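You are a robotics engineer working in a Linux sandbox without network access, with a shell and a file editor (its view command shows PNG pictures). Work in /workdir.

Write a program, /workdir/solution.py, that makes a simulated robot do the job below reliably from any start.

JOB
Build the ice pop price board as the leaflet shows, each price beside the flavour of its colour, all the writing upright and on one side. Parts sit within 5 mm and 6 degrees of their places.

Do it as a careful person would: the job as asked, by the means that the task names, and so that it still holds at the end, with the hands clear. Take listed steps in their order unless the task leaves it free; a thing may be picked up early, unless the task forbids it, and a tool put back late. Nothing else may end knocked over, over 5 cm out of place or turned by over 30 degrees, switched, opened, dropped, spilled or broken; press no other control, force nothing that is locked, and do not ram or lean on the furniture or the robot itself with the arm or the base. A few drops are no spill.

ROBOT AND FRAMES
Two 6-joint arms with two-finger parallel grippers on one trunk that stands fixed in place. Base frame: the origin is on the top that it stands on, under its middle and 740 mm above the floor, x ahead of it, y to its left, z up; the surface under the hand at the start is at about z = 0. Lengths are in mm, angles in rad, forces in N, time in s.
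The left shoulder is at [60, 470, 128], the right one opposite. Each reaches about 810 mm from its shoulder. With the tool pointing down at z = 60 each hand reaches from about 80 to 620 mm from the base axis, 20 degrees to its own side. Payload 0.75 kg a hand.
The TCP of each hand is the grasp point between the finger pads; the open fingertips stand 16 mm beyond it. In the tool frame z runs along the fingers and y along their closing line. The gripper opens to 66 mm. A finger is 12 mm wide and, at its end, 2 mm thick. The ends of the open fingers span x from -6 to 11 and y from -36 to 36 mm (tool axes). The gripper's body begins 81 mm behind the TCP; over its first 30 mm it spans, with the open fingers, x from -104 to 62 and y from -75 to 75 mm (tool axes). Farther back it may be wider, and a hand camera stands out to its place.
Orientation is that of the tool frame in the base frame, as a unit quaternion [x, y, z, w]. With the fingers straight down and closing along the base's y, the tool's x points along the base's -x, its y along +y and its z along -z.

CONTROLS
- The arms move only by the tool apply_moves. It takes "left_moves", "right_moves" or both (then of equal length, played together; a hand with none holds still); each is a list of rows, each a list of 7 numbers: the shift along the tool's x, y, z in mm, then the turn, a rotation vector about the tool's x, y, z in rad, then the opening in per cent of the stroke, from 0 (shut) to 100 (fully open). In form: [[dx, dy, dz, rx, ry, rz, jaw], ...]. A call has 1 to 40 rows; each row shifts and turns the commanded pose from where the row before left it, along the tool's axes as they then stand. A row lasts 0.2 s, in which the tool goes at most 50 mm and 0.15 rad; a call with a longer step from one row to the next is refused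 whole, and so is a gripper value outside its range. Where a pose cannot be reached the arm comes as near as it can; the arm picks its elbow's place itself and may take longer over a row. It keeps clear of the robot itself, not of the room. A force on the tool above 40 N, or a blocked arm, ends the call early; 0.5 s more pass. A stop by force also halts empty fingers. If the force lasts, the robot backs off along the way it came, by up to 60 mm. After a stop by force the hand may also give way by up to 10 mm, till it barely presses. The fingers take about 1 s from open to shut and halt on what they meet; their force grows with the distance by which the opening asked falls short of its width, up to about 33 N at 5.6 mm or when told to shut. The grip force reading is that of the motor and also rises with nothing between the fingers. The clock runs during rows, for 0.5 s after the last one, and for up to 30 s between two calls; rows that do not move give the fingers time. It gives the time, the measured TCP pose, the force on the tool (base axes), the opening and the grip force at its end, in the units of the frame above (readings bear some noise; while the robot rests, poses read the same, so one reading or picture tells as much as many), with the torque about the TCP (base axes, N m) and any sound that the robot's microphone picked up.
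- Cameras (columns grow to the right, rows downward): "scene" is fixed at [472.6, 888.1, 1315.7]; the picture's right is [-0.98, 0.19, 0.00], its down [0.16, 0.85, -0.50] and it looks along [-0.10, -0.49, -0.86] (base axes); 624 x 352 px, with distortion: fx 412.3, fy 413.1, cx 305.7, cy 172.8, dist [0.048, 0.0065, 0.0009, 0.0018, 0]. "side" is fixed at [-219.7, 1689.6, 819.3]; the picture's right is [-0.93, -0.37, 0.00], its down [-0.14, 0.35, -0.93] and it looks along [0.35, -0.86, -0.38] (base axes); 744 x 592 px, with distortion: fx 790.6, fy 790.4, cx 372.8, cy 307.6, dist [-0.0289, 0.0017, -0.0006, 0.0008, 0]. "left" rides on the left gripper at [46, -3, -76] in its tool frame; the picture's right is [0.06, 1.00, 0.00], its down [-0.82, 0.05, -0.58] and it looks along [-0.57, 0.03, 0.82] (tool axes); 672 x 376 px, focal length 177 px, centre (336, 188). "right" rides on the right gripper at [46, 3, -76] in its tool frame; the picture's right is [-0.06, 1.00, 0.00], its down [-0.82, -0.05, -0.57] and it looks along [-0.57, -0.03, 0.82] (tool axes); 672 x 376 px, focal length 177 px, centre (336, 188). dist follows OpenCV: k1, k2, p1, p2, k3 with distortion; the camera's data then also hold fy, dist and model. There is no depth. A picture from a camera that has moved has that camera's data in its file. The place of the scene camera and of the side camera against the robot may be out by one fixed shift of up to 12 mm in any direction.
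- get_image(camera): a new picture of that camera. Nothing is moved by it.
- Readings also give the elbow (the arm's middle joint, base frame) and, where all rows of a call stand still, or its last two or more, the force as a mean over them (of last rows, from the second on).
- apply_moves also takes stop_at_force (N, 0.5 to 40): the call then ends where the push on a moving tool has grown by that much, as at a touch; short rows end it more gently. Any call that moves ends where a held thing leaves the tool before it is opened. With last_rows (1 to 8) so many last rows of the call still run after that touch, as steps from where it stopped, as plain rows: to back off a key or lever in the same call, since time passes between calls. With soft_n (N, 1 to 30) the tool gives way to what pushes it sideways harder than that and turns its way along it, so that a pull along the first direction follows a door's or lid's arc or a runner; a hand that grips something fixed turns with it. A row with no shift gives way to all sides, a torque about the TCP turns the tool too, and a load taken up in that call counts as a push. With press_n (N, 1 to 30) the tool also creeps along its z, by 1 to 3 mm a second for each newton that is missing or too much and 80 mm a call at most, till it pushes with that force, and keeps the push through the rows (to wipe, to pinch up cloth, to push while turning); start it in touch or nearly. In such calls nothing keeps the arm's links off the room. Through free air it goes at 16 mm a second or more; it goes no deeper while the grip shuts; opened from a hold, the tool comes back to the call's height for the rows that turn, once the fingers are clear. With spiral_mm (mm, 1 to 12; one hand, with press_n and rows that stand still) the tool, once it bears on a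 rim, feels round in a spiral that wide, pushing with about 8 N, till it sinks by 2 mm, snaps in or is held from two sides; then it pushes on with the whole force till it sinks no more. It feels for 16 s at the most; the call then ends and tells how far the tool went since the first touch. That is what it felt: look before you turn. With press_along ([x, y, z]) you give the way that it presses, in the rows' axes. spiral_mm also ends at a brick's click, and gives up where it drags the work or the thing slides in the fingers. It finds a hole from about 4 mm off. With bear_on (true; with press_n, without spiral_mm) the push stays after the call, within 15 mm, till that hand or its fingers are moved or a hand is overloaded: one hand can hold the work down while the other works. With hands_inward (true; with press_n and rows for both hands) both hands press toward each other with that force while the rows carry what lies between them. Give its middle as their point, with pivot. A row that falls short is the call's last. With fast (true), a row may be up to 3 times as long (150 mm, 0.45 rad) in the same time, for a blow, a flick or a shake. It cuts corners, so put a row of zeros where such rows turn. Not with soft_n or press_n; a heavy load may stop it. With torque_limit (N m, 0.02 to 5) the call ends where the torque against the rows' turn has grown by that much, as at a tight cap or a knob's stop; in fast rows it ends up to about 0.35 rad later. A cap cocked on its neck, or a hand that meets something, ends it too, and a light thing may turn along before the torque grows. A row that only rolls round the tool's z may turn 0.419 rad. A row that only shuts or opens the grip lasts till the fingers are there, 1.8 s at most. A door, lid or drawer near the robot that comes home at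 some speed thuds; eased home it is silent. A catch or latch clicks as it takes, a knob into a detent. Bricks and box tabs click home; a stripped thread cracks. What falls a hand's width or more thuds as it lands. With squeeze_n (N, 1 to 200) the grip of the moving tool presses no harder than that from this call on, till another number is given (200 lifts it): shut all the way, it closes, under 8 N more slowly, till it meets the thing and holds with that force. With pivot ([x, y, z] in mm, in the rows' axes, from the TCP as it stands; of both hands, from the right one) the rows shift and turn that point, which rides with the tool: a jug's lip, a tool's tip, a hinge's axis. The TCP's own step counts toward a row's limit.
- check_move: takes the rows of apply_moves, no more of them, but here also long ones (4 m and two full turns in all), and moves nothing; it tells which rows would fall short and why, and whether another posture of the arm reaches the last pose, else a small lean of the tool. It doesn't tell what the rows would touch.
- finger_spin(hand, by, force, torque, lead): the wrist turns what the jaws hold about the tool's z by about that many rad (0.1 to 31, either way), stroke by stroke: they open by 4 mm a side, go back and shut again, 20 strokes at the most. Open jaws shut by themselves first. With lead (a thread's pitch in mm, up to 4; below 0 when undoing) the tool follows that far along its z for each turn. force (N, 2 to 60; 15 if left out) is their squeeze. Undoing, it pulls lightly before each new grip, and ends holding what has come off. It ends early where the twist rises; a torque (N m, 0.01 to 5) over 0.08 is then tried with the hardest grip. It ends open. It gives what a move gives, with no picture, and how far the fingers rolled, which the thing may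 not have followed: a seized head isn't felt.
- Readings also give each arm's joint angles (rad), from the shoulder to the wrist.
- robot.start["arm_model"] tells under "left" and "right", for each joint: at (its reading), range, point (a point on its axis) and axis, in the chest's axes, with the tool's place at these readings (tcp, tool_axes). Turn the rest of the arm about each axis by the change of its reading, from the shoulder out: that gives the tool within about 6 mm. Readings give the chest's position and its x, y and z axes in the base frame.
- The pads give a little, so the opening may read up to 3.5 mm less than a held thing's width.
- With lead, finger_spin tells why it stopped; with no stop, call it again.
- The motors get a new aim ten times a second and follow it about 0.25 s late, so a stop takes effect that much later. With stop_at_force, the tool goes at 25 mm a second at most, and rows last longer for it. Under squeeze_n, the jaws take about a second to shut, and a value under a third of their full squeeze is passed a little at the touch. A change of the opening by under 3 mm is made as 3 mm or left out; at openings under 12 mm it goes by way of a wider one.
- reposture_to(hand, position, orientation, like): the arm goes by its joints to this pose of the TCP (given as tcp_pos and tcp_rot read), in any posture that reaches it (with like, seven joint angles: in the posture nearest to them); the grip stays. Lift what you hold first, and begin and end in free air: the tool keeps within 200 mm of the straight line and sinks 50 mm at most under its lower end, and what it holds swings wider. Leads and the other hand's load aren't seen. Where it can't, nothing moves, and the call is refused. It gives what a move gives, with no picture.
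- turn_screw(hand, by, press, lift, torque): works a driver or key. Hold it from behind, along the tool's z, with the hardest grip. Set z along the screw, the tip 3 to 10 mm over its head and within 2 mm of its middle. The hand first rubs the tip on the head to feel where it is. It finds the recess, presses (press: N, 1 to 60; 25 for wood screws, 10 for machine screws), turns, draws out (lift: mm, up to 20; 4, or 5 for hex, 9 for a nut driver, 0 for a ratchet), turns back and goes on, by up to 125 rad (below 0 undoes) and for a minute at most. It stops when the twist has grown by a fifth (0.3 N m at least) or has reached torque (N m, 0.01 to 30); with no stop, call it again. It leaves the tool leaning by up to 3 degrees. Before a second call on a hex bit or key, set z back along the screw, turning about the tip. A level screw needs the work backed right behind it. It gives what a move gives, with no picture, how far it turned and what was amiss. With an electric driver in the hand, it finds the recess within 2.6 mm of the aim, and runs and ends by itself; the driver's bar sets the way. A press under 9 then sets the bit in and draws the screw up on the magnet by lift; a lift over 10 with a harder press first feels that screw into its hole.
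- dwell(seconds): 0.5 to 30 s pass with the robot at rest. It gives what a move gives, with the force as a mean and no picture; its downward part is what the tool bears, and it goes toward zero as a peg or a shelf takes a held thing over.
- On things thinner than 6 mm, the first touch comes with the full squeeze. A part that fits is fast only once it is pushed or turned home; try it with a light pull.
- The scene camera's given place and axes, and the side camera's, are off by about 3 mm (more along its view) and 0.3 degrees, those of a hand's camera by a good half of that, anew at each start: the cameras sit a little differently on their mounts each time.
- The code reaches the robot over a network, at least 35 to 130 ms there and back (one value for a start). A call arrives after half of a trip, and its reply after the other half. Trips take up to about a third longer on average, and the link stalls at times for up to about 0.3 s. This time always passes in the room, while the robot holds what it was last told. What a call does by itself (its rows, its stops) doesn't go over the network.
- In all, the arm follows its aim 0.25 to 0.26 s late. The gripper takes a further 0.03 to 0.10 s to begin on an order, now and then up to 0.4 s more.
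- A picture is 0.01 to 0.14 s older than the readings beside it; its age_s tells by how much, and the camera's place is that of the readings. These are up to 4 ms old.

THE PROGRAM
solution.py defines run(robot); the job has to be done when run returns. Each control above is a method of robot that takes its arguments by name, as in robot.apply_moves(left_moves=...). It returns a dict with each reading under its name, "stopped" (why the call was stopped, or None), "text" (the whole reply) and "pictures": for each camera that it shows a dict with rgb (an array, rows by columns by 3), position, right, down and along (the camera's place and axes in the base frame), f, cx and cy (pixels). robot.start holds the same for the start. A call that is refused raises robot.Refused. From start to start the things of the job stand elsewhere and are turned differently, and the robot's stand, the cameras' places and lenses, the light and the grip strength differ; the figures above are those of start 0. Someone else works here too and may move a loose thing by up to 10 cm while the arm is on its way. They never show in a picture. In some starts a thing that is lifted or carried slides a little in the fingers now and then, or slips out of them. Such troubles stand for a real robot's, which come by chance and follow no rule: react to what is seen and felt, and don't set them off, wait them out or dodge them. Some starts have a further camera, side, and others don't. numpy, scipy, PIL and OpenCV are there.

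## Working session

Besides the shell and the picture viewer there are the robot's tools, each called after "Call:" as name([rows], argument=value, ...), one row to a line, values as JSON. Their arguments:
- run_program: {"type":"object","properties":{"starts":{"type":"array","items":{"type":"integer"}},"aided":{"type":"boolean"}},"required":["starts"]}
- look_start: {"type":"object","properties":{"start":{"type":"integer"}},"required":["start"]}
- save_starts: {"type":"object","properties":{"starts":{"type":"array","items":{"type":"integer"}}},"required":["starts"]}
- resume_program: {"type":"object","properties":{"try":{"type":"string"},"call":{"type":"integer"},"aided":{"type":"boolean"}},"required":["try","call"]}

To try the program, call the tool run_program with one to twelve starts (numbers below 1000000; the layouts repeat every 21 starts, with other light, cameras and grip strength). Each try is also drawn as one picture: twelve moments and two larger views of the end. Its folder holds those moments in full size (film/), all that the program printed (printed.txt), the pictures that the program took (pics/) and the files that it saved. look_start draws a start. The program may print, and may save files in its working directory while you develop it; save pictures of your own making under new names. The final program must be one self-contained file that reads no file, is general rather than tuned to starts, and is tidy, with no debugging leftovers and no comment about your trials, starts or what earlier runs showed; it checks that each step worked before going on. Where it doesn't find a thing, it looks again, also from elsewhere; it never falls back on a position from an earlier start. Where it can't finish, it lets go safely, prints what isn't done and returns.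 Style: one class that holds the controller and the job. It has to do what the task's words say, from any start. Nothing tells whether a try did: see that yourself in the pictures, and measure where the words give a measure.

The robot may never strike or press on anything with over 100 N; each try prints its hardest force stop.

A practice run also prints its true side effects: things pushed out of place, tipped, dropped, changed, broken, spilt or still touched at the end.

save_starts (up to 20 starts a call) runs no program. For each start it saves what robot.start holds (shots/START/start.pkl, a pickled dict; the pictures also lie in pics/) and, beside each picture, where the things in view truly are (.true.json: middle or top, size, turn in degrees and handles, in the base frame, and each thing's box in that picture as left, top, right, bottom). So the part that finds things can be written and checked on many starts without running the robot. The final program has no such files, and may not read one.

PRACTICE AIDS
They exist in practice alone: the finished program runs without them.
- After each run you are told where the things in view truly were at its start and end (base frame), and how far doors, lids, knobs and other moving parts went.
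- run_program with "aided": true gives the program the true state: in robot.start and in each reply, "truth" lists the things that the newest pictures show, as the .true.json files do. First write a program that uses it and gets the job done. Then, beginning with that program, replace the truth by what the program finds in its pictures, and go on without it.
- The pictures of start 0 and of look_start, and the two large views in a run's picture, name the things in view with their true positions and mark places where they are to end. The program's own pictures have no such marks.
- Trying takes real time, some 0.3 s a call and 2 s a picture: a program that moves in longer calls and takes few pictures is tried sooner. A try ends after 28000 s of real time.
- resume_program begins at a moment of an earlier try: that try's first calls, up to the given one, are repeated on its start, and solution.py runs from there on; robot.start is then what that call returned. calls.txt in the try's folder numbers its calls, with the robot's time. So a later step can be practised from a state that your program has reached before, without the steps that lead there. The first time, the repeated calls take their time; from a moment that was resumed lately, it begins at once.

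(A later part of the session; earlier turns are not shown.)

```bash
cd /workdir; cat src/3_pictures.py src/4_motion.py
```

```text
# ---------------------------------------------------------------- pictures

PROFILE_STEP = 0.5
# Ranges of hue (degrees), saturation and value, in a picture in which the table is grey of value 1.
COLOURS = {"green": ((80, 135), (0.3, 1), (0.12, 9)), "yellow": ((33.5, 65), (0.55, 1), (0.25, 9)),
           "pink": ((-75, -11), (0.4, 1), (0.3, 9)), "blue": ((205, 250), (0.48, 1), (0.1, 9)),
           "white": ((190, 265), (0.07, 0.36), (0.55, 9)), "brown": ((-40, 22), (0.16, 0.8), (0.1, 0.8)),
           "dark wood": ((-45, 28), (0.14, 0.8), (0.1, 0.85)), "light wood": ((15, 34), (0.34, 1), (0.08, 1.2)),
           "table": ((-90, 270), (0, 0.07), (0.7, 1.3)), "black": ((-90, 270), (0, 0.4), (0, 0.36)),
           "deep shade": ((-90, 270), (0, 1), (0, 0.16))}


def colour_maps(rgb, table):
    hsv = cv2.cvtColor((cv2.GaussianBlur(rgb.astype(np.float32), (3, 3), 0.5) / table).astype(np.float32), cv2.COLOR_RGB2HSV)
    hsv[..., 0] = (hsv[..., 0] + 90) % 360 - 90
    return {name: cv2.inRange(hsv, *np.array(ranges, float).T.copy()) for name, ranges in COLOURS.items()}


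def table_colour(rgb, tint=None):
    """The colour of the table top: that of most of the upper picture, or that of the pixels of the known tint."""
    pixels = rgb[:140:2, ::2].reshape(-1, 3) + 1.0
    if tint is None:
        pixels = pixels[(pixels[:, 1] > 110) & (pixels[:, 2] < pixels[:, 0]) & (pixels[:, 2] > 0.55 * pixels[:, 0])]
        return np.median(pixels, 0)
    alike = (abs(pixels / pixels[:, 1:2] - tint).max(1) < 0.05) & (pixels[:, 1] > 100)
    return tint * (np.percentile(pixels[alike, 1], 60) if alike.mean() > 0.04 else 190)


def to_pixels(view, points):
    return points[..., :2] / np.maximum(points[..., 2:], 1e-3) * view.focal + view.centre


def to_rays(view, pixels):
    return np.concatenate([(pixels - view.centre) / view.focal, np.ones(pixels.shape[:-1] + (1,))], -1)


def in_picture(view, points, border=4):
    pixels, size = to_pixels(view, points), np.array(view.image.shape[1::-1])
    return (points[..., 2] > 10) & (pixels > border).all(-1) & (pixels < size - 1 - border).all(-1)


def sample(image, pixels, how=cv2.INTER_LINEAR):
    return cv2.remap(image, pixels.astype(np.float32), None, how, borderMode=cv2.BORDER_REPLICATE)


def across(solids, rays):
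    """Which of the solids (in a camera's frame) may lie on any of the rays."""
    low, high = rays[:, :2].min(0), rays[:, :2].max(0)
    flat, depth = solids[..., :2], solids[..., 2:]
    return ~((flat < low * depth).all(1) | (flat > high * depth).all(1) | (depth < 0).all(1)).any(1)


def visible_edges(view, relative, kind, others):
    """Points on the thing's edges that the camera should see, with their normals in the picture."""
    lines = moved(relative, LINES[kind])
    counts = norm(lines[:, 1] - lines[:, 0], axis=1) * view.focal / np.maximum(norm(lines, axis=2).min(1), 40) / 3
    counts = np.clip(counts, 1, 50).astype(int)
    line = np.repeat(np.arange(len(lines)), counts)
    share = np.concatenate([(np.arange(count) + 0.5) / count for count in counts])
    points = lines[line, 0] + share[:, None] * (lines[line, 1] - lines[line, 0])
    keep = in_picture(view, points)
    if keep.sum() < 10:
        return None
    line, points = line[keep], points[keep]
    pixels = to_pixels(view, points)
    normals = unit(to_pixels(view, points + 0.1 * unit(lines[line, 1] - lines[line, 0])) - pixels)[:, ::-1] * (1, -1)

    # An edge counts where it parts two surfaces, each of which fills the next pixels.
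    rays = to_rays(view, pixels + np.array([-2, -0.03, 0.03, 2])[:, None, None] * normals).reshape(-1, 3)
    own = moved(relative, BULK[kind])
    depth, index, facing = cast(np.concatenate([own, others[across(others, rays)]]), rays)
    depth, index, facing = depth.reshape(4, -1), index.reshape(4, -1), facing.reshape(4, -1, 3)
    mine = (index >= 0) & (index < len(own))

    def same(a, b):
        flush = ((facing[a] * facing[b]).sum(1) > 0.98) & (abs(depth[a] - depth[b]) < 0.2 * points[:, 2])
        return np.where(mine[a] | mine[b], mine[a] & mine[b] & flush, True)

    drawn = line >= len(SHAPES[kind]) * len(EDGES)
    keep = ((abs(depth[1:3].min(0) - points[:, 2]) < 0.7) & (~same(1, 2) | drawn) & same(0, 1) & same(2, 3)
            & (mine[1] | mine[2]) & (mine | (depth > points[:, 2] - 1)).all(0)
            & ~(mine & (index >= len(SHAPES[kind]))).any(0))
    if keep.sum() < 10:
        return None
    normals = (normals * np.where(mine[1], 1, -1)[:, None])[keep]
    points, line = points[keep], line[keep]
    slope = np.hstack([normals, -(normals * points[:, :2]).sum(1, keepdims=True) / points[:, 2:]])
    slope = slope * view.focal / points[:, 2:] @ relative[:3, :3]
    return SimpleNamespace(
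        pixels=pixels[keep], normals=normals, outline=(mine[1] != mine[2])[keep], drawn=drawn[keep],
        on_top=((facing[1:3] @ view.camera[2, :3] > 0.7) & mine[1:3]).any(0)[keep],
        share=1 / np.sqrt(np.maximum(np.bincount(line)[line], 6) / 6),
        jacobian=np.hstack([slope, np.cross(moved(inv(relative), points), slope)]))


def edge_profiles(view, edges, colour, reach):
    """Along each normal: offsets, the steepness of the picture, and how well it suits an edge of this colour."""
    offsets = np.arange(-reach - 2, reach + 2.01, PROFILE_STEP)
    spots = edges.pixels[:, None] + offsets[:, None] * edges.normals[:, None]
    sideways = edges.normals[:, None, ::-1] * (1, -1)
    values = sum(sample(view.image, spots + side * sideways, cv2.INTER_CUBIC) for side in (-1, 0, 1)) / 3
    light = values[:, 2:-6] + values[:, 6:-2] + 0.02
    steepness = norm(values[:, 5:-3] - values[:, 3:-5], axis=2)
    contrast = norm((values[:, 5:-3] - values[:, 3:-5]) / light, axis=2)
    own = view.colours[colour] | view.colours["deep shade"] if colour in ("dark wood", "brown") else view.colours[colour]
    own = sample(own, spots) / 255
    inner, outer = own[:, :-8], own[:, 8:]
    one_sided = edges.drawn | (edges.on_top & (colour == "white"))
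    suits = np.where(edges.outline[:, None], (0.15 + 0.85 * inner) * (1 - 0.6 * outer),
                     np.where(one_sided[:, None], np.maximum(inner, outer), 0.4 * inner * outer))
    return offsets[4:-4], steepness, np.clip((contrast - 0.015) / 0.08, 0, 1) * suits


def search_edges(edges, offsets, merit, prior, random):
    """The twist within the prior that puts most edges on good places."""
    some = random.permutation(len(merit))[:150]
    jacobian, merit, share = edges.jacobian[some], merit[some], edges.share[some]
    mean, spread, stiffness = np.zeros(6), prior, inv(prior)
    for _ in range(8):
        size = np.sqrt(((jacobian @ spread) * jacobian).sum(1).mean())
        width = int(max(1.5, 0.6 * size) / PROFILE_STEP)
        smooth = grey_dilation(merit, structure=-np.linspace(-1, 1, 2 * width + 1)[None] ** 2)
        guesses = mean + random.normal(size=(1200, 6)) @ np.linalg.cholesky(spread).T
        index = np.rint((guesses @ jacobian.T - offsets[0]) / PROFILE_STEP).clip(0, len(offsets) - 1).astype(int)
        score = 60 * smooth[np.arange(len(some)), index] @ share / share.sum() - ((guesses @ stiffness) * guesses).sum(1) / 2
        best = guesses[np.argsort(-score)[:30]]
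        mean, spread = best[:10].mean(0), np.cov(best.T) + 1e-4 * prior
        if size < 0.7:
            break
    return mean


def nearest_edges(offsets, steepness, merit, expected):
    """The offset of the best steep place near each expected one, and its merit."""
    left, middle, right = steepness[:, :-2], steepness[:, 1:-1], steepness[:, 2:]
    worth = ((middle >= left) & (middle > right)) * merit[:, 1:-1]
    pick = np.arange(len(merit)), (worth * np.exp(-((offsets[1:-1] - expected[:, None]) / 1.3) ** 2)).argmax(1)
    fine = (left[pick] - right[pick]) / np.minimum(left[pick] - 2 * middle[pick] + right[pick], -1e-9) / 2
    return offsets[1:-1][pick[1]] + PROFILE_STEP * fine.clip(-1, 1), worth[pick]


def fit_edges(view, relative, thing, prior, others, random):
    """Fits the thing to the picture: the twist from its expected pose, the information gained, the share of
    its outline that was found. None if too little of it can be seen."""
    change, stiffness = np.zeros(6), inv(prior)
    for attempt in range(4):
        edges = visible_edges(view, relative @ from_twist(change), thing.kind, others)
        if edges is None:
            return None
        jacobian, step = edges.jacobian, np.zeros(6)
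        size = 0 if attempt else np.sqrt(np.percentile(((jacobian @ prior) * jacobian).sum(1), 90))
        offsets, steepness, merit = edge_profiles(view, edges, thing.colour, int(np.clip(3 * size, 4, 60)))
        if size > 0.7:
            step = search_edges(edges, offsets, merit, prior, random)
        for width in (1.5, 1.0, 0.7, 0.6):
            found, worth = nearest_edges(offsets, steepness, merit, jacobian @ step)
            weight = edges.share * worth / (1 + ((found - jacobian @ step) / width) ** 2) ** 2 / 0.4 ** 2
            information = jacobian.T @ (jacobian * weight[:, None])
            step = np.linalg.solve(information + stiffness, jacobian.T @ (weight * found) - stiffness @ change)
        change = twist(from_twist(change) @ from_twist(step))
        if abs(jacobian @ step).max() < 1.5:
            break
    matched = (abs(found - jacobian @ step) < 1) & (worth > 0.2)
    # The sides of a white thing take the table's tint, so that only its top is sure to show.
    counted = edges.on_top | (edges.outline & matched) if thing.colour == "white" else edges.outline
    share = edges.share * counted
    return SimpleNamespace(change=change, information=information, size=share.sum(), tally=edges.share @ (matched - 0.5),
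                           support=share @ matched / (share.sum() + 1e-9), edges=edges, matched=matched, res=found - jacobian @ step)


def votes(view, colour, known, bare):
    """For each pixel: what speaks for and against a thing of this colour on its ray, and what speaks against one above
    the foot's top. Where the known solids show, nothing does; but the bare ones have another colour. All are given in
    the camera's frame."""
    def uncovered(solids):
        free = np.ones(view.image.shape[:2], np.uint8)
        for corners in solids[(solids[..., 2] > 5).all(1)]:
            cv2.fillConvexPoly(free, cv2.convexHull(np.rint(to_pixels(view, corners)).astype(np.int32)), 0)
        return cv2.erode(free, None)

    own, table = view.colours[colour] / 255, view.colours["table"] / 255
    free, level = uncovered(known), uncovered(bare)
    other = (1 - own) * (1 - table) * (view.colours["black"] == 0) * free
    return np.dstack([own * free, 2 * table + 0.4 * other * level, 1.5 * other * (1 - level)]).astype(np.float32)


def occupancy(views, points):
    """For each point, from 0 to 1, how well the views' votes agree that it lies in the sought thing."""
    flat = points.reshape(-1, 3).astype(np.float32)
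    padded = np.resize(flat, (len(flat) // 1000 + 1, 1000, 3))
    tally = np.zeros(padded.shape, np.float32)
    for view in views:
        seen = moved(inv(view.camera).astype(np.float32), padded)
        pixels = np.where(seen[..., 2:] > 10, to_pixels(view, seen), -9).clip(-9, 9999).astype(np.float32)
        tally += cv2.remap(view.votes, pixels, None, cv2.INTER_LINEAR)
    own, against, above = tally.reshape(-1, 3)[:len(flat)].T
    return (own / (own + against + above * (flat[:, 2] > FOOT_TOP) + 0.3)).reshape(points.shape[:-1])


def depth_outside(solids, points):
    """For each point about its distance from the solids, below 0 inside them."""
    normals, offsets = planes(solids)
    return ((points @ normals.reshape(-1, 3).T).reshape(len(points), -1, 6) - offsets).max(-1).min(-1)


def probes(thing, rest):
    """Points that should show the thing's colour and points round it that should not, for this resting pose."""
    shape = moved(rest, SHAPES[thing.kind])
    if thing.kind == "leaflet":
        corners, middle = shape[0, (0, 1, 5, 4, 0), :], shape[0].mean(0)
        rim = np.linspace(corners[:-1], corners[1:], 12, endpoint=False).reshape(-1, 3) - middle
        return middle + 0.95 * rim, np.maximum(middle + 1.08 * rim, (-999, -999, 0))
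    low, high = shape.min((0, 1)), shape.max((0, 1))
    points = np.random.default_rng(0).uniform(low - (20, 20, 0), high + 20, (20000, 3))
    if thing.colour == "white":
        points[:, 2] = high[2] - 1.6
    depth = depth_outside(shape, points)
    return points[(depth < -1.5) & (depth > -8)][:50], points[(depth > 6) & (depth < 16)][:70]


def likely_poses(views, thing, rest, area, taken, random, loose=False):
    """Poses at which the colours suit the thing, each with its merit. It is sought in this resting pose, shifted over
    the area (two corners) and turned about the vertical, if loose also raised and tilted, but not in the taken solids."""
    inside, around = probes(thing, rest)
    middle = inside.mean(0)
    points = np.vstack([inside, around]) - middle

    def merit(poses):
        values = occupancy(views, moved(poses, points))
        return values[:, :len(inside)].mean(1) - 0.8 * values[:, len(inside):].mean(1)

    spots = np.mgrid[area[0][0]:area[1][0]:6, area[0][1]:area[1][1]:6, 0:200 if loose else 1:8].reshape(3, -1).T + middle[2] * Z
    spots = random.permutation(spots[occupancy(views, spots) > 0.45])[:5000]
    if len(spots):
        spots = spots[depth_outside(taken, spots) > 6][:500 if loose else 250]
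    if not len(spots):
        return []
    turns = np.arange(0, 2 * np.pi, 0.16)
    poses = frame(np.repeat(spots, len(turns), 0), np.outer(np.tile(turns, len(spots)), Z))
    poses = poses @ frame(turn=random.normal(size=(len(poses), 3)) * (0.2, 0.35, 0) * loose)
    scores, found = merit(poses), []
    while len(found) < 6 and scores.max() > 0.15:
        pose = poses[scores.argmax()]
        scores[norm(poses[:, :3, 3] - pose[:3, 3], axis=1) < 30] = 0
        for size in (1, 1, 0.6, 0.3, 0.15) * (1 + loose):
            steps = random.normal(size=(200, 6)) * size * (10, 10, 6 * loose, 0.15 * loose, 0.1 * loose, 0.1)
            merits = merit(pose @ from_twist(steps))
            pose = pose @ from_twist(steps[np.argsort(-merits)[:10]].mean(0))
        free = depth_outside(taken, moved(pose, inside - middle)) > -2
        found.append((merits.max() * (free.mean() > 0.8), pose @ frame(-middle) @ rest))
    return [entry for entry in found if entry[0] > 0.3]


def face_picture(view, relative, kind, side, others):
    """The middle of the face at this side (-1 or 1 along y), unwarped and with NaN where it is hidden, and its
    sharpness: the pixels that it spans per mm, less for what is hidden."""
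    length, depth, low, high = WRITING_FIELD[kind]
    x, z = np.meshgrid(np.linspace(-length, length, 40), np.linspace(high, low, 16))
    points = moved(relative, np.stack([-side * x, side * depth + 0 * x, z], -1))
    some = points[::5]
    hidden = cast(np.concatenate([others, moved(relative, BULK[kind])]), some.reshape(-1, 3))[0] < 0.99
< truncated lines 262-285 >
...(face):
    """How much the face varies along its rows."""
    return np.nanmean(norm(face[:, 2:] - face[:, :-2], axis=2)) / np.nanmean(norm(face, axis=2))


# ---------------------------------------------------------------- the job

HOME = (240, 390, 320, -30, 0)
# Poses of the left hand (the right one's are mirrored): x, y, z, then heading and lean in degrees.
SURVEY = ((300, 200, 300, 0, 0), (200, 200, 290, 0, 8), (340, 170, 310, 0, -24), (360, 260, 330, -10, -44),
          (300, 170, 300, -80, -20), (280, 190, 300, -90, 0), (280, 340, 310, -90, 0), (330, 420, 320, 0, -15),
          (270, 400, 290, 0, 8), (330, 400, 310, 60, -20), (190, 270, 290, -125, 0))
UNSURVEYED = np.array([solid((150, 800), 700, (0, 215)), solid((480, 800), 700, (0, 270))])

# What is kept clear of later, for the sake of low things that may have been moved or are no part of the job.
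CLUTTER = np.array([solid((-80, 800), 750, (0, 40)), solid((630, 800), 750, (0, 80))])
APPROACH, LIFT, HANDOVER_WAY = 60.0, 100.0, 70.0
NO_PLAN = np.inf, None, None, None


def stand_pose(hand, x, y, z, heading, lean):
    side = 1 if hand == "left" else -1
    return frame((x, side * y, z), side * np.radians(heading) * Z) @ DOWN @ frame(turn=np.radians(lean) * Y)


def read_tool(reply, hand):
    tool = link_poses(hand, np.delete(reply[hand + "_joint angles"], 2) * JOINT_SIGNS[hand])[2]
    tool[:3, 3] = reply[hand + "_tcp_pos"]
    return tool


def read_camera(picture):
    return from_twist(twist(from_axes(picture["right"], picture["down"], picture["along"], picture["position"])))


class PriceBoard:
    """Holds the robot and what is known about the table, and builds the board."""

    def __init__(self, robot):
        self.robot = robot
        self.random = np.random.default_rng(0)
        self.things, self.survey = [], []
        self.attempt, self.failures = None, []
        self.clutter = UNSURVEYED
        self.covariance = np.diag(np.tile(ARM_SIGMA, 2) ** 2)
        self.arms = {}
        for index, hand in enumerate(HANDS):
            picture = robot.start["pictures"][hand]
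            tool = read_tool(robot.start, hand)
            self.arms[hand] = SimpleNamespace(
                q=joint_angles(hand, tool), aim=None, gap=STROKE, opening=STROKE, load=None, grasp=None, tint=None, slop_at=np.zeros(6),
                mount=inv(tool) @ read_camera(picture), lag=np.stack([np.zeros(6), FRICTION_LAG], 1),
                lag_covariance=np.tile(np.diag([0.006, 0.002]) ** 2, (6, 1, 1)),
                errors=np.zeros(len(ARM_SIGMA)), slots=np.arange(len(ARM_SIGMA)) + index * len(ARM_SIGMA))
        self.foot = self.add_thing("foot", "foot", "dark wood")
        self.block = self.add_thing("post block", "block", "dark wood")
        self.leaflet = self.add_thing("leaflet", "leaflet", "white")
        self.posts = [self.add_thing(f"post {number}", "post", "light wood") for number in (1, 2, 3)]
        for post, x in zip(self.posts, BLOCK_SOCKETS):
            post.base, post.seat = self.block, frame((x, 0, BLOCK_TOP))
        self.slats = [self.add_thing(f"{colour} slat", "slat", colour) for colour in ROWS]
        self.tiles = [self.add_thing(f"{colour} tile", "tile", colour) for colour in ROWS]
        self.pieces = [piece for row in zip(self.slats, self.tiles) for piece in row]
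        self.headboard = self.add_thing("headboard", "headboard", "blue")

    # ------------------------------------------------------------ where things are

    def tool(self, hand):
        return true_links(hand, self.arms[hand].q, self.arms[hand].errors)[2]

    def pose(self, thing):
        """The thing's pose on the table; that of a held thing is kept in the frame of the tool."""
        return self.tool(thing.holder) @ thing.pose if thing.holder else thing.pose

    def joints(self, hand, tool):
        """Joint readings at which the tool truly has these poses."""
        errors = self.arms[hand].errors
        ideal = inv(base_error(hand, errors)) @ tool @ inv(from_twist(errors[TOOL] + errors[SLOP]))
        return joint_angles(hand, ideal) - errors[OFFSETS]

    def body(self, hand, q, gap=None):
        """The arm's solids at these joint angles: upper arm first, then forearm, then hand."""
        shapes = UPPER_ARM_SHAPE, FOREARM_SHAPE, hand_shape(self.arms[hand].gap if gap is None else gap)
        links = true_links(hand, q, self.arms[hand].errors)
        return np.concatenate([moved(link, shape) for link, shape in zip(links, shapes)], -3)

    def solids(self, without=()):
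        """The solids of all things that are known to stand on the table."""
        shapes = [moved(thing.pose, BULK[thing.kind]) for thing in self.things
                  if thing.pose is not None and not thing.holder and not any(thing is other for other in without)]
        return np.concatenate([ROOM[:0]] + shapes)

    def obstacles(self, without=()):
        return np.concatenate([ROOM, ROBOT_STAND, self.solids(without)])

    def unknown(self):
        """Room that may be taken by things whose place isn't known."""
        lost = [thing.last_pose[:3, 3] * (1, 1, 0) for thing in self.things if thing.pose is None and thing.last_pose is not None]
        return np.array([*self.clutter] + [solid(130, 130, (0, 90)) + middle for middle in lost])

    def loaded_body(self, hand, q):
        load, body = self.arms[hand].load, self.body(hand, q)
        if load is None:
            return body
        tool = true_links(hand, q, self.arms[hand].errors)[2]
        return np.concatenate([body, moved(tool @ load.pose, BULK[load.kind])], -3)

    def room(self, hand, q, *obstacles, gap=None):
        """Clearances of the arm (with its load, if no gap is given) at each row of joint angles: first from the robot
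        itself, less what the robot keeps by itself, then from each set of obstacles."""
        body = self.loaded_body(hand, q) if gap is None else self.body(hand, q, gap)
        upper = inv(true_links(hand, q, self.arms[hand].errors)[0])[:, None]
        folded = body[:, 4:] @ np.swapaxes(upper[..., :3, :3], -1, -2) + upper[..., None, :3, 3]
        own = np.minimum(separation(body[:, 1:], ROBOT_STAND, 50.0) - 15, separation(folded, UPPER_ARM_SHAPE))
        return np.array([own] + [separation(body[:, 1:], solids) for solids in obstacles])

    def free_hands(self):
        return [hand for hand in HANDS if self.arms[hand].load is None]

    def other_arm(self, hand):
        return self.loaded_body(OTHER[hand], self.arms[OTHER[hand]].q)

    # ------------------------------------------------------------ moving

    def read(self, reply):
        for hand, arm in self.arms.items():
            q = joint_angles(hand, read_tool(reply, hand))
            arm.lag_covariance[:, 0, 0] += effort(q - arm.q) * 0.0002 ** 2
            arm.q, arm.gap = q, reply[hand + "_finger_gap"]
            self.drift(hand, q)

    def synchronise(self, hand):
        """Makes the commanded pose, from which all rows count, equal to the measured one."""
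        arm = self.arms[hand]
        tool = link_poses(hand, arm.q)[2]
        try:
            self.read(self.robot.reposture_to(
                hand=hand, position=tool[:3, 3].tolist(), orientation=Rotation.from_matrix(tool[:3, :3]).as_quat().tolist(),
                like=np.insert(arm.q * JOINT_SIGNS[hand], 2, 0).tolist()))
        except self.robot.Refused:
            pass
        arm.aim = arm.q.copy()

    def play(self, hand, aims):
        """Commands these joint angles in turn. Raises RuntimeError if the arm is stopped or loses its load."""
        arm = self.arms[hand]
        for first in range(0, len(aims), 40):
            batch = aims[first:first + 40]
            poses = link_poses(hand, np.vstack([arm.aim, batch]))[2]
            rows = [step + [min(100.0, 100 * arm.opening / STROKE)] for step in twist(inv(poses[:-1]) @ poses[1:]).tolist()]
            reply = self.robot.apply_moves(**{hand + "_moves": rows})
            self.read(reply)
            arm.aim = batch[-1]
            if reply["stopped"]:
                arm.aim = arm.q.copy()
                if "measured one" not in reply["stopped"]:
                    self.synchronise(hand)
            self.check_loads(reply["stopped"] or "")
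            if reply["stopped"]:
                raise RuntimeError(reply["stopped"])

    def follow(self, hand, path, slack=0.002, free=True):
        """Runs along a path of joint angles. A joint lags its aim by its sag plus, against the way that it goes,
        its friction: both are made up for, and learnt anew from each move through free air."""
        arm = self.arms[hand]
        mark, side, aims = arm.q, np.zeros(6), [arm.aim]
        for q in path:
            moving = abs(q - mark) > slack
            side = np.where(moving, np.sign(q - mark), side)
            mark = np.where(moving, q, mark)
            aim = q + arm.lag[:, 0] + side * arm.lag[:, 1]
            poses = link_poses(hand, np.array([aims[-1], aim]))[2]
            step = twist(inv(poses[0]) @ poses[1])
            count = int(max(norm(step[:3]) / 47, norm(step[3:]) / 0.14)) + 1
            aims += list(np.linspace(aims[-1], aim, count + 1)[1:])
        self.play(hand, np.array(aims[1:] + aims[-1:]))
        for joint in np.nonzero(side * free)[0]:
            covariance, weights = arm.lag_covariance[joint], np.array([1, side[joint]])
            covariance[0, 0] += 0.001 ** 2
            gain = covariance @ weights / (weights @ covariance @ weights + 0.002 ** 2)
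            arm.lag[joint] += gain * np.clip(arm.aim[joint] - arm.q[joint] - weights @ arm.lag[joint], -0.02, 0.02)
            covariance -= np.outer(gain, weights @ covariance)

    def settle(self, hand, tool, tolerance, tries, free=True):
        """Corrects the pose until the tool is this near to the given one, and tells how far off it stays."""
        def miss():
            way = twist(inv(tool) @ self.tool(hand))
            return max(norm(way[:3]), 90 * norm(way[3:]))

        for _ in range(tries):
            if miss() > tolerance:
                self.follow(hand, [self.joints(hand, tool)], slack=0.001, free=free)
        return miss()

    def glide(self, hand, tool, step=14.0, free=True):
        """Moves the tool along a straight line."""
        start = self.tool(hand)
        way = twist(inv(start) @ tool)
        count = int(max(norm(way[:3]), 250 * norm(way[3:])) / step) + 1
        poses = start @ from_twist(np.outer(np.arange(1, count + 1) / count, way))
        self.follow(hand, self.joints(hand, poses), free=free)

    def set_opening(self, hand, opening):
        arm = self.arms[hand]
        if arm.opening != opening:
            arm.opening = opening
            self.play(hand, np.array([arm.aim] * 2))

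    def route(self, hand, goal):
        """Corners of a path through free room to these joint angles, or None."""
        start = self.arms[hand].q
        ends = np.array([start, goal])
        unknown = self.unknown()
        unknown = unknown[self.room(hand, goal[None], *unknown[:, None])[1:, 0] > 0]
        obstacles, margins = (self.obstacles(), self.other_arm(hand), unknown), np.array([[22], [22], [34], [22]])
        end_room = self.room(hand, ends, *obstacles)[:, None]
        if end_room[..., 1].min() < 0 or spare(goal) < -0.03:
            return None

        def free(a, b):
            q = np.linspace(a, b, int(effort(b - a) / 25) + 2)
            needed = np.minimum(margins, (end_room - 1 + 0.1 * effort(q[:, None] - ends)).min(2))
            return all((self.room(hand, q[i::3], *obstacles) >= needed[:, i::3]).all() for i in range(min(3, len(q))))

        # Two trees of free ways grow from the ends until they meet; each entry is the way to its last corner.
        trees, way = ([[start]], [[goal]]), [start, goal] if free(start, goal) else None
        for turn in range(0 if way else 1200):
            own, other = trees[turn % 2], trees[1 - turn % 2]
            aim = ends[turn % 2] + self.random.random() ** 2 * (ends[1 - turn % 2] - ends[turn % 2])
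            aim += (self.random.normal(size=6) * (.3, .3, .3, .3, .3, .4) - (0, .5, 0, 0, 0, 0)) * min(0.6 + turn / 100, 2)
            aim = aim.clip(JOINT_LOW, JOINT_HIGH)
            branch = min(own, key=lambda branch: effort(branch[-1] - aim))
            corner = branch[-1] + (aim - branch[-1]) * min(1, self.random.uniform(40, 400) / effort(aim - branch[-1]))
            if free(branch[-1], corner):
                own.append(branch + [corner])
                nearest = min(other, key=lambda branch: effort(branch[-1] - corner))
                if free(corner, nearest[-1]):
                    way = (own[-1] + nearest[::-1])[::1 - 2 * (turn % 2)]
                    break
        if way is None:
            return None
        for _ in range(12 if len(way) > 2 else 0):
            first, last = sorted(self.random.choice(len(way) - 1, 2, replace=False))
            cut = [way[index] + self.random.random() * (way[index + 1] - way[index]) for index in (first, last)]
            if free(*cut):
                way = way[:first + 1] + cut + way[last + 1:]
        corners, index = [], 0
        while index < len(way) - 1:
            index = next(later for later in range(len(way) - 1, index, -1) if later == index + 1 or free(way[index], way[later]))
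            corners.append(way[index])
        return corners

    def run_route(self, hand, corners):
        path = [self.arms[hand].q]
        for corner in corners:
            start, step = path[-1], corner - path[-1]
            poses = link_poses(hand, np.linspace(start, corner, 9))[2]
            ways = twist(inv(poses[:-1]) @ poses[1:])
            count = int(8 * max(norm(ways[:, :3], axis=1).max() / 42, norm(ways[:, 3:], axis=1).max() / 0.13)) + 2
            speeds = np.minimum(np.minimum(np.arange(count), np.arange(count)[::-1]) + 1, 2)
            path += list(start + np.outer(np.cumsum(speeds) / speeds.sum(), step))
        self.follow(hand, path[1:])

    def go(self, hand, q):
        """Takes the arm to these joint angles round all obstacles, if there is a way."""
        corners = self.route(hand, q)
        if corners is not None:
            self.run_route(hand, corners)
        return corners is not None

    def travel(self, hand, tool, keep_off=ROOM[:0]):
        """Takes the tool to this pose. The other arm makes way if it has to, or if it is near the given solids."""
        crowded = len(keep_off) and separation(keep_off[None], self.other_arm(hand))[0] < 34
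        if crowded or not self.go(hand, self.joints(hand, tool)):
            self.park(OTHER[hand])
            if not self.go(hand, self.joints(hand, tool)):
                raise RuntimeError(f"no free way for the {hand} arm")

    def park(self, hand):
        home = self.joints(hand, stand_pose(hand, *HOME))
        if effort(home - self.arms[hand].q) > 30:
            self.go(hand, home)

    def park_all(self):
        for hand in HANDS + HANDS[:1]:
            self.park(hand)
```

```bash
cd /workdir; sed -n 255,289p src/3_pictures.py; cat src/5_seeing.py
```

```text
    """The middle of the face at this side (-1 or 1 along y), unwarped and with NaN where it is hidden, and its
    sharpness: the pixels that it spans per mm, less for what is hidden."""
    length, depth, low, high = WRITING_FIELD[kind]
    x, z = np.meshgrid(np.linspace(-length, length, 40), np.linspace(high, low, 16))
    points = moved(relative, np.stack([-side * x, side * depth + 0 * x, z], -1))
    some = points[::5]
    hidden = cast(np.concatenate([others, moved(relative, BULK[kind])]), some.reshape(-1, 3))[0] < 0.99
    hidden = grey_dilation((hidden.reshape(some.shape[:2]) | ~in_picture(view, some)).any(0), 7)
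    if hidden.mean() > 0.65:
        return None, 0
    pixels = to_pixels(view, points)
    slopes = np.stack([(pixels[8, -1] - pixels[8, 0]) / (2 * length), (pixels[0, 20] - pixels[-1, 20]) / (high - low)])
    face = np.where(hidden[:, None], np.nan, sample(view.image, pixels) ** 0.45)
    return face, np.linalg.svd(slopes)[1][-1] * np.sqrt(1 - hidden.mean())


def likeness(face, model):
    """How well the writing in a face agrees with that in another, from -1 to 1."""
    def pattern(picture):
        grey = norm(picture, axis=2)
        seen = np.isfinite(grey).astype(float)
        fine, coarse = (cv2.GaussianBlur(np.nan_to_num(grey), None, size) / (cv2.GaussianBlur(seen, None, size) + 1e-9)
                        for size in (0.8, 4))
        return (fine - coarse) * seen

    first, second = pattern(face), pattern(model)
    return max((np.roll(first, shift, (0, 1)) * second).sum() for shift in product((-1, 0, 1), range(-2, 3))) / (
        norm(first) * norm(second) + 1e-9)


def ink(face):
    """How much the face varies along its rows."""
    return np.nanmean(norm(face[:, 2:] - face[:, :-2], axis=2)) / np.nanmean(norm(face, axis=2))


    # ------------------------------------------------------------ the filter

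    def add_thing(self, name, kind, colour):
        size = len(self.covariance)
        self.covariance = block_diag(self.covariance, np.eye(6))
        thing = SimpleNamespace(name=name, kind=kind, colour=colour, slots=size + np.arange(6), pose=None, last_pose=None,
                                holder=None, base=None, seat=None, misses=0, faces={}, writing=None, oriented=False)
        self.things.append(thing)
        return thing

    def riders(self, thing):
        return [other for other in self.things if other.base is thing]

    def believe(self, thing, pose, doubt):
        """Starts the estimate of the thing, and of what stands in it, anew at this pose and with this covariance."""
        for rider in self.riders(thing):
            self.believe(rider, pose @ rider.seat, SOCKET_DOUBT)
        thing.pose, thing.misses = pose, 0
        self.covariance[thing.slots] = self.covariance[:, thing.slots] = 0
        self.loosen(thing, doubt)

    def loosen(self, thing, doubt):
        """Allows for a move of the thing, along with what stands in it."""
        group = [thing] + self.riders(thing)
        slots = np.concatenate([member.slots for member in group])
        carry = np.vstack([adjoint(inv(member.pose) @ thing.pose) for member in group])
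        self.covariance[np.ix_(slots, slots)] += carry @ doubt @ carry.T

    def forget(self, thing):
        for member in [thing] + self.riders(thing):
            if member.pose is not None:
                member.last_pose = self.pose(member)
            member.pose = member.holder = None

    def snapshot(self):
        return SimpleNamespace(covariance=self.covariance.copy(), poses=[thing.pose for thing in self.things],
                               errors=[(arm.errors.copy(), arm.slop_at) for arm in self.arms.values()])

    def revert(self, snapshot):
        self.covariance = snapshot.covariance.copy()
        for thing, pose in zip(self.things, snapshot.poses):
            thing.pose = pose
        for arm, (errors, slop_at) in zip(self.arms.values(), snapshot.errors):
            arm.errors, arm.slop_at = errors.copy(), slop_at

    def drift(self, hand, q):
        """The farther the arm comes, the less is known of the part of its error that changes."""
        arm = self.arms[hand]
        kept, slop = np.exp(-effort(q - arm.slop_at) / 250), arm.slots[SLOP]
        arm.errors[SLOP] *= kept
        self.covariance[slop] *= kept
        self.covariance[:, slop] *= kept
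        self.covariance[slop, slop] += (1 - kept ** 2) * ARM_SIGMA[SLOP] ** 2
        arm.slop_at = q

    def camera(self, view, errors=None):
        errors = self.arms[view.hand].errors if errors is None else errors
        tool = true_links(view.hand, view.q[view.hand], errors)[2]
        return tool @ self.arms[view.hand].mount @ from_twist(errors[..., MOUNT])

    def expected(self, view, thing):
        """The thing's pose in the camera's frame, and how its twist depends on the filter's state."""
        def relative(errors):
            carrier = true_links(thing.holder, view.q[thing.holder], errors[thing.holder])[2] if thing.holder else np.eye(4)
            return inv(self.camera(view, errors[view.hand])) @ carrier @ thing.pose

        now = {hand: arm.errors for hand, arm in self.arms.items()}
        pose, slopes = relative(now), np.zeros((6, len(self.covariance)))
        slopes[:, thing.slots] = np.eye(6)
        for hand in {view.hand, thing.holder} - {None}:
            nudged = relative({**now, hand: now[hand] + 1e-5 * np.eye(len(ARM_SIGMA))})
            slopes[:, self.arms[hand].slots] = twist(inv(pose) @ nudged).T / 1e-5
        return pose, slopes

    def scenery(self, view, without=None):
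        """All known solids but one thing's, in the camera's frame."""
        solids = [ROBOT_STAND] + [self.body(hand, view.q[hand], view.gap[hand] + 2) for hand in HANDS]
        solids += [moved(self.pose(thing), BULK[thing.kind]) for thing in self.things
                   if thing.pose is not None and thing is not without]
        return moved(inv(self.camera(view)), np.concatenate(solids))

    def match(self, view, thing, doubt=0):
        """Fits the thing to the view, within what is known of it and some further doubt."""
        self.drift(view.hand, view.q[view.hand])
        view.camera = self.camera(view)
        relative, slopes = self.expected(view, thing)
        prior = slopes @ self.covariance @ slopes.T + MODEL_DOUBT + doubt
        fit = fit_edges(view, relative, thing, prior, self.scenery(view, thing), self.random)
        if fit is None or fit.size < 6:
            return None
        fit.slopes, fit.prior = slopes, prior
        fit.good = fit.support > 0.6 and fit.change @ np.linalg.solve(prior, fit.change) < 30
        return fit

    def accept(self, fit):
        gain = self.covariance @ fit.slopes.T @ inv(fit.prior)
        self.covariance -= gain @ (fit.prior - inv(inv(fit.prior) + fit.information)) @ gain.T
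        self.covariance = (self.covariance + self.covariance.T) / 2
        self.correct(gain @ fit.change)

    def correct(self, change):
        for arm in self.arms.values():
            arm.errors += change[arm.slots]
        for thing in self.things:
            if thing.pose is not None:
                thing.pose = thing.pose @ from_twist(change[thing.slots])

    def absorb(self, views, thing):
        """Updates the filter from each view in which the thing, or what stands in it, shows as expected; gives the
        share of those."""
        good = seen = 0
        for view in views:
            for member in self.riders(thing) + [thing]:
                fit = self.match(view, member)
                if fit:
                    seen += 1
                    if fit.good:
                        good += 1
                        self.accept(fit)
        return good / max(seen, 1)

    # ------------------------------------------------------------ detecting things

    def picture(self, hand):
        picture, arm = self.robot.get_image(camera=hand)["pictures"][hand], self.arms[hand]
        arm.q = joint_angles(hand, read_camera(picture) @ inv(arm.mount))
        table = table_colour(picture["rgb"], arm.tint)
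        arm.tint = table / table[1] if arm.tint is None else arm.tint
        return SimpleNamespace(
            hand=hand, q={name: self.arms[name].q for name in HANDS}, gap={name: self.arms[name].gap for name in HANDS},
            image=((picture["rgb"] / 255) ** 2.2).astype(np.float32), colours=colour_maps(picture["rgb"], table),
            focal=picture["f"], centre=np.array([picture["cx"], picture["cy"]]) - 0.5)

    def agreement(self, views, thing, count=None):
        """The share of the thing's outline that is found in the views, or in the first so many that show it."""
        fits = list(islice(filter(None, (self.match(view, thing) for view in views)), count))
        return sum(fit.support * fit.size for fit in fits) / (sum(fit.size for fit in fits) + 10)

    def candidates(self, views, thing, area=TABLE_AREA, fallen=False):
        """Poses at which the colours in these views suit a thing whose place isn't known, best first, each with
        whether it is off the table."""
        bare = [other for other in (self.foot, self.block) if other.pose is not None and fallen and thing.colour != "brown"]
        bare_solids = np.concatenate([ROOM[:0]] + [moved(other.pose, BULK[other.kind]) for other in bare])
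        for view in views:
            self.drift(view.hand, view.q[view.hand])
            view.camera = self.camera(view)
            view.votes = votes(view, thing.colour, *(moved(inv(view.camera), solids) for solids in (self.solids(bare), bare_solids)))
        ways = product(RESTS[thing.kind], (False, True)) if fallen else [(RESTS[thing.kind][0], False)]
        found = [(merit - 0.1 * loose, pose, loose) for rest, loose in ways
                 for merit, pose in likely_poses(views, thing, rest, area, self.obstacles(), self.random, loose)]
        return [entry[1:] for entry in sorted(found, key=lambda entry: -entry[0])]

    def detect(self, views, thing, area=TABLE_AREA, fallen=False, seats=()):
        """Seeks the thing in these seats and by its colour, and takes the pose that its edges bear out best."""
        def suppose(pose, loose):
            tilt = 0.1 if loose else 0.001
            self.believe(thing, pose, doubt_of((7, 7, 4 if loose else 0.05 + 0.4 * fallen), (tilt, tilt, 0.08), table_axes(pose)))
            return sorted(views, key=lambda view: norm(view.camera[:3, 3] - pose[:3, 3]))

        best, best_score = None, 0.58
        for pose, loose in [(seat, False) for seat in seats] + self.candidates(views, thing, area, fallen):
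            if fallen:
                saved = self.snapshot()
                self.absorb(suppose(pose, loose)[:5], thing)
                score, pose = self.agreement(views, thing) - 0.06 * loose, thing.pose
                self.revert(saved)
            else:
                score = self.agreement(suppose(pose, loose), thing, 5)
            if score > best_score:
                best, best_score = (pose, loose), score
            if best_score > 0.85:
                break
        if best is not None and self.absorb(suppose(*best), thing) > 0.4:
            return True
        for member in [thing] + self.riders(thing):
            member.pose = None
        return False

    def calibrate(self, views):
        """Finds the foot, and from its edges in all the views the arms' errors."""
        start = best = self.snapshot()
        best_score = 0.5
        for first in views[::2] + views[1::2]:
            self.revert(start)
            for pose, _ in self.candidates([first], self.foot)[:1]:
                self.foot.pose, order = pose, [first] + [views[index] for index in self.random.permutation(len(views))]
                by_hand = [[view for view in order if view.hand == hand] for hand in (first.hand, OTHER[first.hand])]
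                for _ in range(3):
                    self.covariance = start.covariance.copy()
                    pull = np.concatenate([-arm.errors / ARM_SIGMA ** 2 * (np.arange(30) < SLOP.start) for arm in self.arms.values()])
                    self.believe(self.foot, self.foot.pose, doubt_of((20, 20, 0.05), (0.001, 0.001, 0.08)))
                    self.absorb(by_hand[0] + by_hand[1], self.foot)
                    self.correct(self.covariance[:, :len(pull)] @ pull)
                score = min(self.agreement(some, self.foot) for some in by_hand) - sum(
                    norm(arm.errors / ARM_SIGMA) ** 2 for arm in self.arms.values()) / 1000
                if score > best_score:
                    best, best_score = self.snapshot(), score
            if best_score > 0.86:
                break
        self.revert(best)
        if best is not start:
            self.turn_foot(views)
        return best is not start

    def turn_foot(self, views):
        """Turns the foot's frame so that its middle socket lies where the views show a hole."""
        spots = moved(self.foot.pose, np.array([(SOCKETS[1], 0, FOOT_TOP), (-SOCKETS[1], 0, FOOT_TOP)]))
        darker = 0
        for view in views:
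            points = moved(inv(self.camera(view)), spots)
            if in_picture(view, points).all() and (cast(self.scenery(view), points)[0] > 0.98).all():
                darker += np.diff(np.log(sample(view.image, to_pixels(view, points)[None])[0].sum(1) + 0.01))[0]
        if darker < 0:
            self.believe(self.foot, self.foot.pose @ HALF_TURN, STANDING_DOUBT)
            self.absorb(views, self.foot)

    def turn_post(self, views, post):
        """Turns a fallen post's frame end for end and about its axis as the views bear out best."""
        start, trials = self.snapshot(), []
        for turn in (np.eye(4), QUARTER_TURN, END_FOR_END, END_FOR_END @ QUARTER_TURN):
            self.believe(post, post.pose @ turn, doubt_of((1.5, 1.5, 10), (0.02, 0.02, 0.1)))
            self.absorb(views, post)
            trials.append((sum(fit.tally for fit in filter(None, (self.match(view, post) for view in views))), self.snapshot()))
            self.revert(start)
        self.revert(max(trials, key=lambda trial: trial[0])[1])

    def take_stock(self, views):
        """Seeks all that has not been found yet in these views."""
        if self.foot.pose is None and not self.calibrate(views):
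            return
        if self.block.pose is None:
            self.detect(views, self.block)
        if self.leaflet.pose is None:
            self.detect(views, self.leaflet, area=((400, -700), (720, 700)))
        for thing in [self.headboard] + self.slats + self.tiles:
            if thing.pose is None and thing.last_pose is None:
                self.detect(views, thing)
```

```bash
cd /workdir; cat src/6_looking.py
```

```text
    # ------------------------------------------------------------ looking

    def observe(self, hand):
        """Takes a picture and fits to it what it should show nearby, the surest things first."""
        view = self.picture(hand)
        view.confirmed = {}
        eye = self.camera(view)[:3, 3]
        near = [thing for thing in self.things if thing.pose is not None and thing is not self.leaflet
                and norm(self.pose(thing)[:3, 3] - eye) < (600 if thing is self.foot else 420)]
        for thing in sorted(near, key=lambda thing: self.covariance[thing.slots[:3], thing.slots[:3]].sum()):
            fit = self.match(view, thing)
            if fit and fit.good:
                self.accept(fit)
                view.confirmed[thing.name], thing.misses = fit, 0
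                self.read_faces(view, thing)
            elif fit and fit.size > 15 and fit.support < 0.4:
                thing.misses += 1
        return view

    def read_faces(self, view, thing):
        """Keeps the sharpest picture so far of each face that may bear writing."""
        for side in (-1, 1) if thing.kind in WRITING_FIELD else ():
            relative = inv(self.camera(view)) @ self.pose(thing)
            face, sharpness = face_picture(view, relative, thing.kind, side, self.scenery(view, thing))
            if sharpness > thing.faces.get(side, (0.3, None))[0]:
                thing.faces[side] = sharpness, face

    def vantages(self, hand, points, subjects, facing, distance, keep_off):
        """Free poses of the tool from which its camera sees these points, best first, each with its merit. The
        subjects hide nothing; facing is the side to look from (one or more directions) or None."""
        arm, count, middle = self.arms[hand], 2500, points.mean(0)
        heading, lean, roll, right, down, reach = self.random.uniform(
            (-np.pi, -1.2, -0.5, -0.6, -0.6, 0.9), (np.pi, 0.7, 0.5, 0.6, 0.1, 2), (count, 6)).T[..., None]
        cameras = frame(middle, heading * Z) @ DOWN @ frame(turn=lean * Y) @ frame(turn=roll * X) @ arm.mount
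        cameras[:, :3, 3] = middle
        cameras = cameras @ frame(-unit(right * X + down * Y + Z) * reach * distance)
        q = self.joints(hand, cameras @ inv(arm.mount))
        keep = (spare(q) > 0.08) & (cameras[:, 2, 3] > 110)
        if not keep.any():
            return []
        cameras, q, reach = cameras[keep], q[keep], reach[keep, 0]
        eyes, seen = cameras[:, :3, 3], moved(inv(cameras), points)
        visible = (abs(seen[..., :2]) < seen[..., 2:] * (1.6, 0.95)).all(2)
        visible &= cast(moved(inv(arm.mount), hand_shape(arm.gap + 2)), seen.reshape(-1, 3))[0].reshape(visible.shape) > 1
        screens = np.concatenate([self.solids(subjects), ROBOT_STAND, self.body(OTHER[hand], self.arms[OTHER[hand]].q)])
        for index, point in enumerate(points):
            visible[:, index] &= cast(screens - point, eyes - point)[0] > 1
        frontal = 1 if facing is None else (unit(eyes - middle) @ np.atleast_2d(facing).T).max(1).clip(0, 0.8) / 0.8
        merits = visible.mean(1) ** 2 * frontal / reach / (1 + effort(q - arm.q) / 5000)
        best = np.argsort(-merits)[:150]
        obstacles = np.concatenate([self.obstacles(), self.unknown(), self.other_arm(hand), keep_off])
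        best = best[(self.room(hand, q[best], obstacles).min(0) > 24) & (merits[best] > 0.08)]
        return [(merits[index], hand, q[index]) for index in best[:4]]

    def face_toward(self, points, subjects=(), facing=None, distance=150, keep_off=ROOM):
        """Takes an empty hand to where its camera sees these points well. Gives that hand, or None."""
        hands = self.free_hands()
        options = [option for hand in hands for option in self.vantages(hand, points, subjects, facing, distance, keep_off)]
        return next((hand for _, hand, q in sorted(options, key=lambda option: -option[0]) if self.go(hand, q)), None)

    def look_at(self, points, subjects=(), facing=None, distance=150):
        """A view of these points, or None if no camera gets there even with the arms out of each other's way."""
        hand = self.face_toward(points, subjects, facing, distance)
        if hand is None:
            self.park_all()
            hand = self.face_toward(points, subjects, facing, distance)
        return hand and self.observe(hand)

    def examine(self, thing, facing=None, tries=2):
        """Whether a close look, or a second one, shows the thing where it is believed to be."""
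        for _ in range(tries):
            points = moved(self.pose(thing), marks(thing.kind))
            view = self.look_at(points, [thing], facing, max(150, 0.7 * norm(np.ptp(points, axis=0))))
            if view and thing.name in view.confirmed:
                return True
        return False

    # ------------------------------------------------------------ finding things

    def survey_table(self):
        """Looks over the whole table with both hands, and seeks all that has not been found."""
        self.park_all()
        self.survey = []
        for hand in self.free_hands():
            self.set_opening(hand, STROKE)
            for spot in SURVEY:
                if self.go(hand, self.joints(hand, frame(self.random.normal(size=3) * (4, 4, 0)) @ stand_pose(hand, *spot))):
                    self.survey.append(self.picture(hand))
            self.park(hand)
        self.take_stock(self.survey)
        if all(thing.pose is not None for thing in (self.foot, self.block, self.leaflet)):
            self.clutter = CLUTTER

    def blind_spots(self, views):
        """Places on the table, those first that these views show worst."""
        (near, right), (far, left) = TABLE_AREA
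        spots = np.mgrid[near + 40:far - 40:60, right + 60:left:60, 20:21].reshape(3, -1).T
        spots = spots[depth_outside(self.obstacles(), spots) > 15]
        cover = norm(spots - 300 * X, axis=1) / 600
        for view in views:
            points = moved(inv(self.camera(view)), spots)
            shown = in_picture(view, points, 25) & (cast(self.scenery(view), points)[0] > 1)
            cover += shown * (300 / norm(points, axis=1)) ** 2
        return spots[np.argsort(cover)]

    def seats(self, thing):
        """Poses in the foot and the block into which the thing may have fallen."""
        seats = [self.foot.pose @ self.seat_of(thing)] if thing.kind in GRIPS else []
        if thing.kind == "post" and self.block.pose is not None:
            seats += [self.block.pose @ frame((x, 0, BLOCK_TOP)) for x in BLOCK_SOCKETS]
        return [seat for seat in seats if norm((seat - thing.last_pose)[:2, 3]) < 25]

    def recognise(self, views, thing, area=TABLE_AREA):
        """Whether the thing is found in these views, and then also in a close look."""
        fallen = thing.last_pose is not None and thing.kind in GRIPS
        if views and self.detect(views, thing, area, fallen, self.seats(thing) if fallen else ()):
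            if thing.kind == "post" and thing.pose[2, 2] < 0.99:
                ends = moved(thing.pose, solid(12, 12, (-TENON, PIN_TOP)))
                across = unit(np.cross(thing.pose[:3, 2], Z))
                close = [self.look_at(ends, [thing], unit(Z + side * across)) for side in (-1, 1)]
                self.turn_post(list(filter(None, close)) + views[:4], thing)
            if self.examine(thing):
                return True
        for member in [thing] + self.riders(thing):
            member.pose = None
        return False

    def seek(self, thing):
        """Finds a thing that isn't where it was thought to be: round its last place, then all over the table."""
        self.forget(thing)
        if thing.oriented and -1 in thing.faces:
            thing.writing = max(thing.faces[-1], thing.writing or (0, None), key=lambda face: face[0])
        thing.base, thing.faces, thing.oriented, views = None, {}, False, []
        for hand in self.free_hands():
            self.set_opening(hand, STROKE)
        if thing.last_pose is not None:
            middle = moved(thing.last_pose, marks(thing.kind)).mean(0) * (1, 1, 0) + 20 * Z
            for size, sides in ((80, (X, Y, -X, -Y)), (150, (X + Y, Y - X, -X - Y, X - Y))):
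                views += filter(None, [self.look_at(middle + solid(size, size, (0, 0))[:4], (), unit(side + 1.5 * Z), 160 + size)
                                       for side in sides])
                if self.recognise(views, thing, (middle[:2] - size - 140, middle[:2] + size + 140)):
                    return
            self.survey_table()
            if self.recognise(views + self.survey, thing):
                return
        views += self.survey
        tried = np.full((1, 3), np.inf)
        for _ in range(5):
            for _ in range(2):
                spots = self.blind_spots(views)
                spot = spots[(norm(spots[:, None] - tried, axis=2).min(1) > 100).argmax()]
                tried = np.vstack([tried, spot])
                views += filter(None, [self.look_at(spot + solid(40, 40, (0, 0))[:4], distance=240)])
            if self.recognise(views, thing):
                self.survey = views
                return
        raise RuntimeError(f"the {thing.name} is nowhere to be seen")

    def locate(self, thing):
        """Makes sure of where the thing is."""
        if thing.pose is not None:
            self.loosen(thing, doubt_of((1.5, 1.5, 0), (0, 0, 0.015), table_axes(thing.pose)))
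            if self.examine(thing):
                return
        if thing.base is not None:
            self.locate(thing.base)
            if thing.pose is not None and self.examine(thing):
                return
        self.seek(thing)

    def turn_frame(self, thing, turn):
        """Renames the thing's axes by a half turn that leaves its shape as it is."""
        carry = adjoint(inv(turn))
        thing.pose = thing.pose @ turn
        self.covariance[thing.slots] = carry @ self.covariance[thing.slots]
        self.covariance[:, thing.slots] = self.covariance[:, thing.slots] @ carry.T
        step = int(turn[2, 2])
        thing.faces = {side * int(turn[1, 1]): (sharpness, face[::step, ::step]) for side, (sharpness, face) in thing.faces.items()}

    def front(self, thing):
        """The side (-1 or 1 along y) that bears the writing, as far as the faces have been seen."""
        return max((-1, 1), key=lambda side: ink(thing.faces[side][1]) if side in thing.faces else 0.055)

    def orient(self, thing):
        """Looks at the faces until it is clear which one bears the writing, and makes that the front. A thing that may
        have tumbled is oriented only once its writing has been compared with how it looked at first."""
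        def sharp():
            return [side for side, (sharpness, _) in thing.faces.items() if sharpness > 0.45]

        pose = self.pose(thing)
        length, _, low, high = WRITING_FIELD[thing.kind]
        field = moved(pose, solid(length, 0, (low, high)))
        for _ in range(4):
            if len(sharp()) == 2 or any(ink(thing.faces[side][1]) > 0.08 for side in sharp()):
                break
            sides = [side for side in (-1, 1) if side not in sharp() and side * pose[2, 1] > -0.6]
            sides = [side for side in sides if side in thing.faces and side == self.front(thing)] or sides
            if sides and not self.look_at(field, [thing], np.outer(sides, pose[:3, 1])) and -sides[0] not in sharp() + sides:
                self.look_at(field, [thing], -sides[0] * pose[:3, 1])
        if self.front(thing) == 1:
            self.turn_frame(thing, HALF_TURN)
        if thing.writing is None or thing.kind == "headboard":
            thing.oriented = bool(thing.faces)
        elif -1 in sharp():
            face, thing.oriented = thing.faces[-1][1], True
            if likeness(face[::-1, ::-1], thing.writing[1]) > likeness(face, thing.writing[1]) + 0.05 * pose[2, 2]:
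                self.turn_frame(thing, UPSIDE_DOWN)
        elif abs(pose[2, 2]) < 0.5 and not thing.holder and thing.pose[:3, 0] @ thing.last_pose[:3, 0] < 0:
            self.turn_frame(thing, UPSIDE_DOWN)
```

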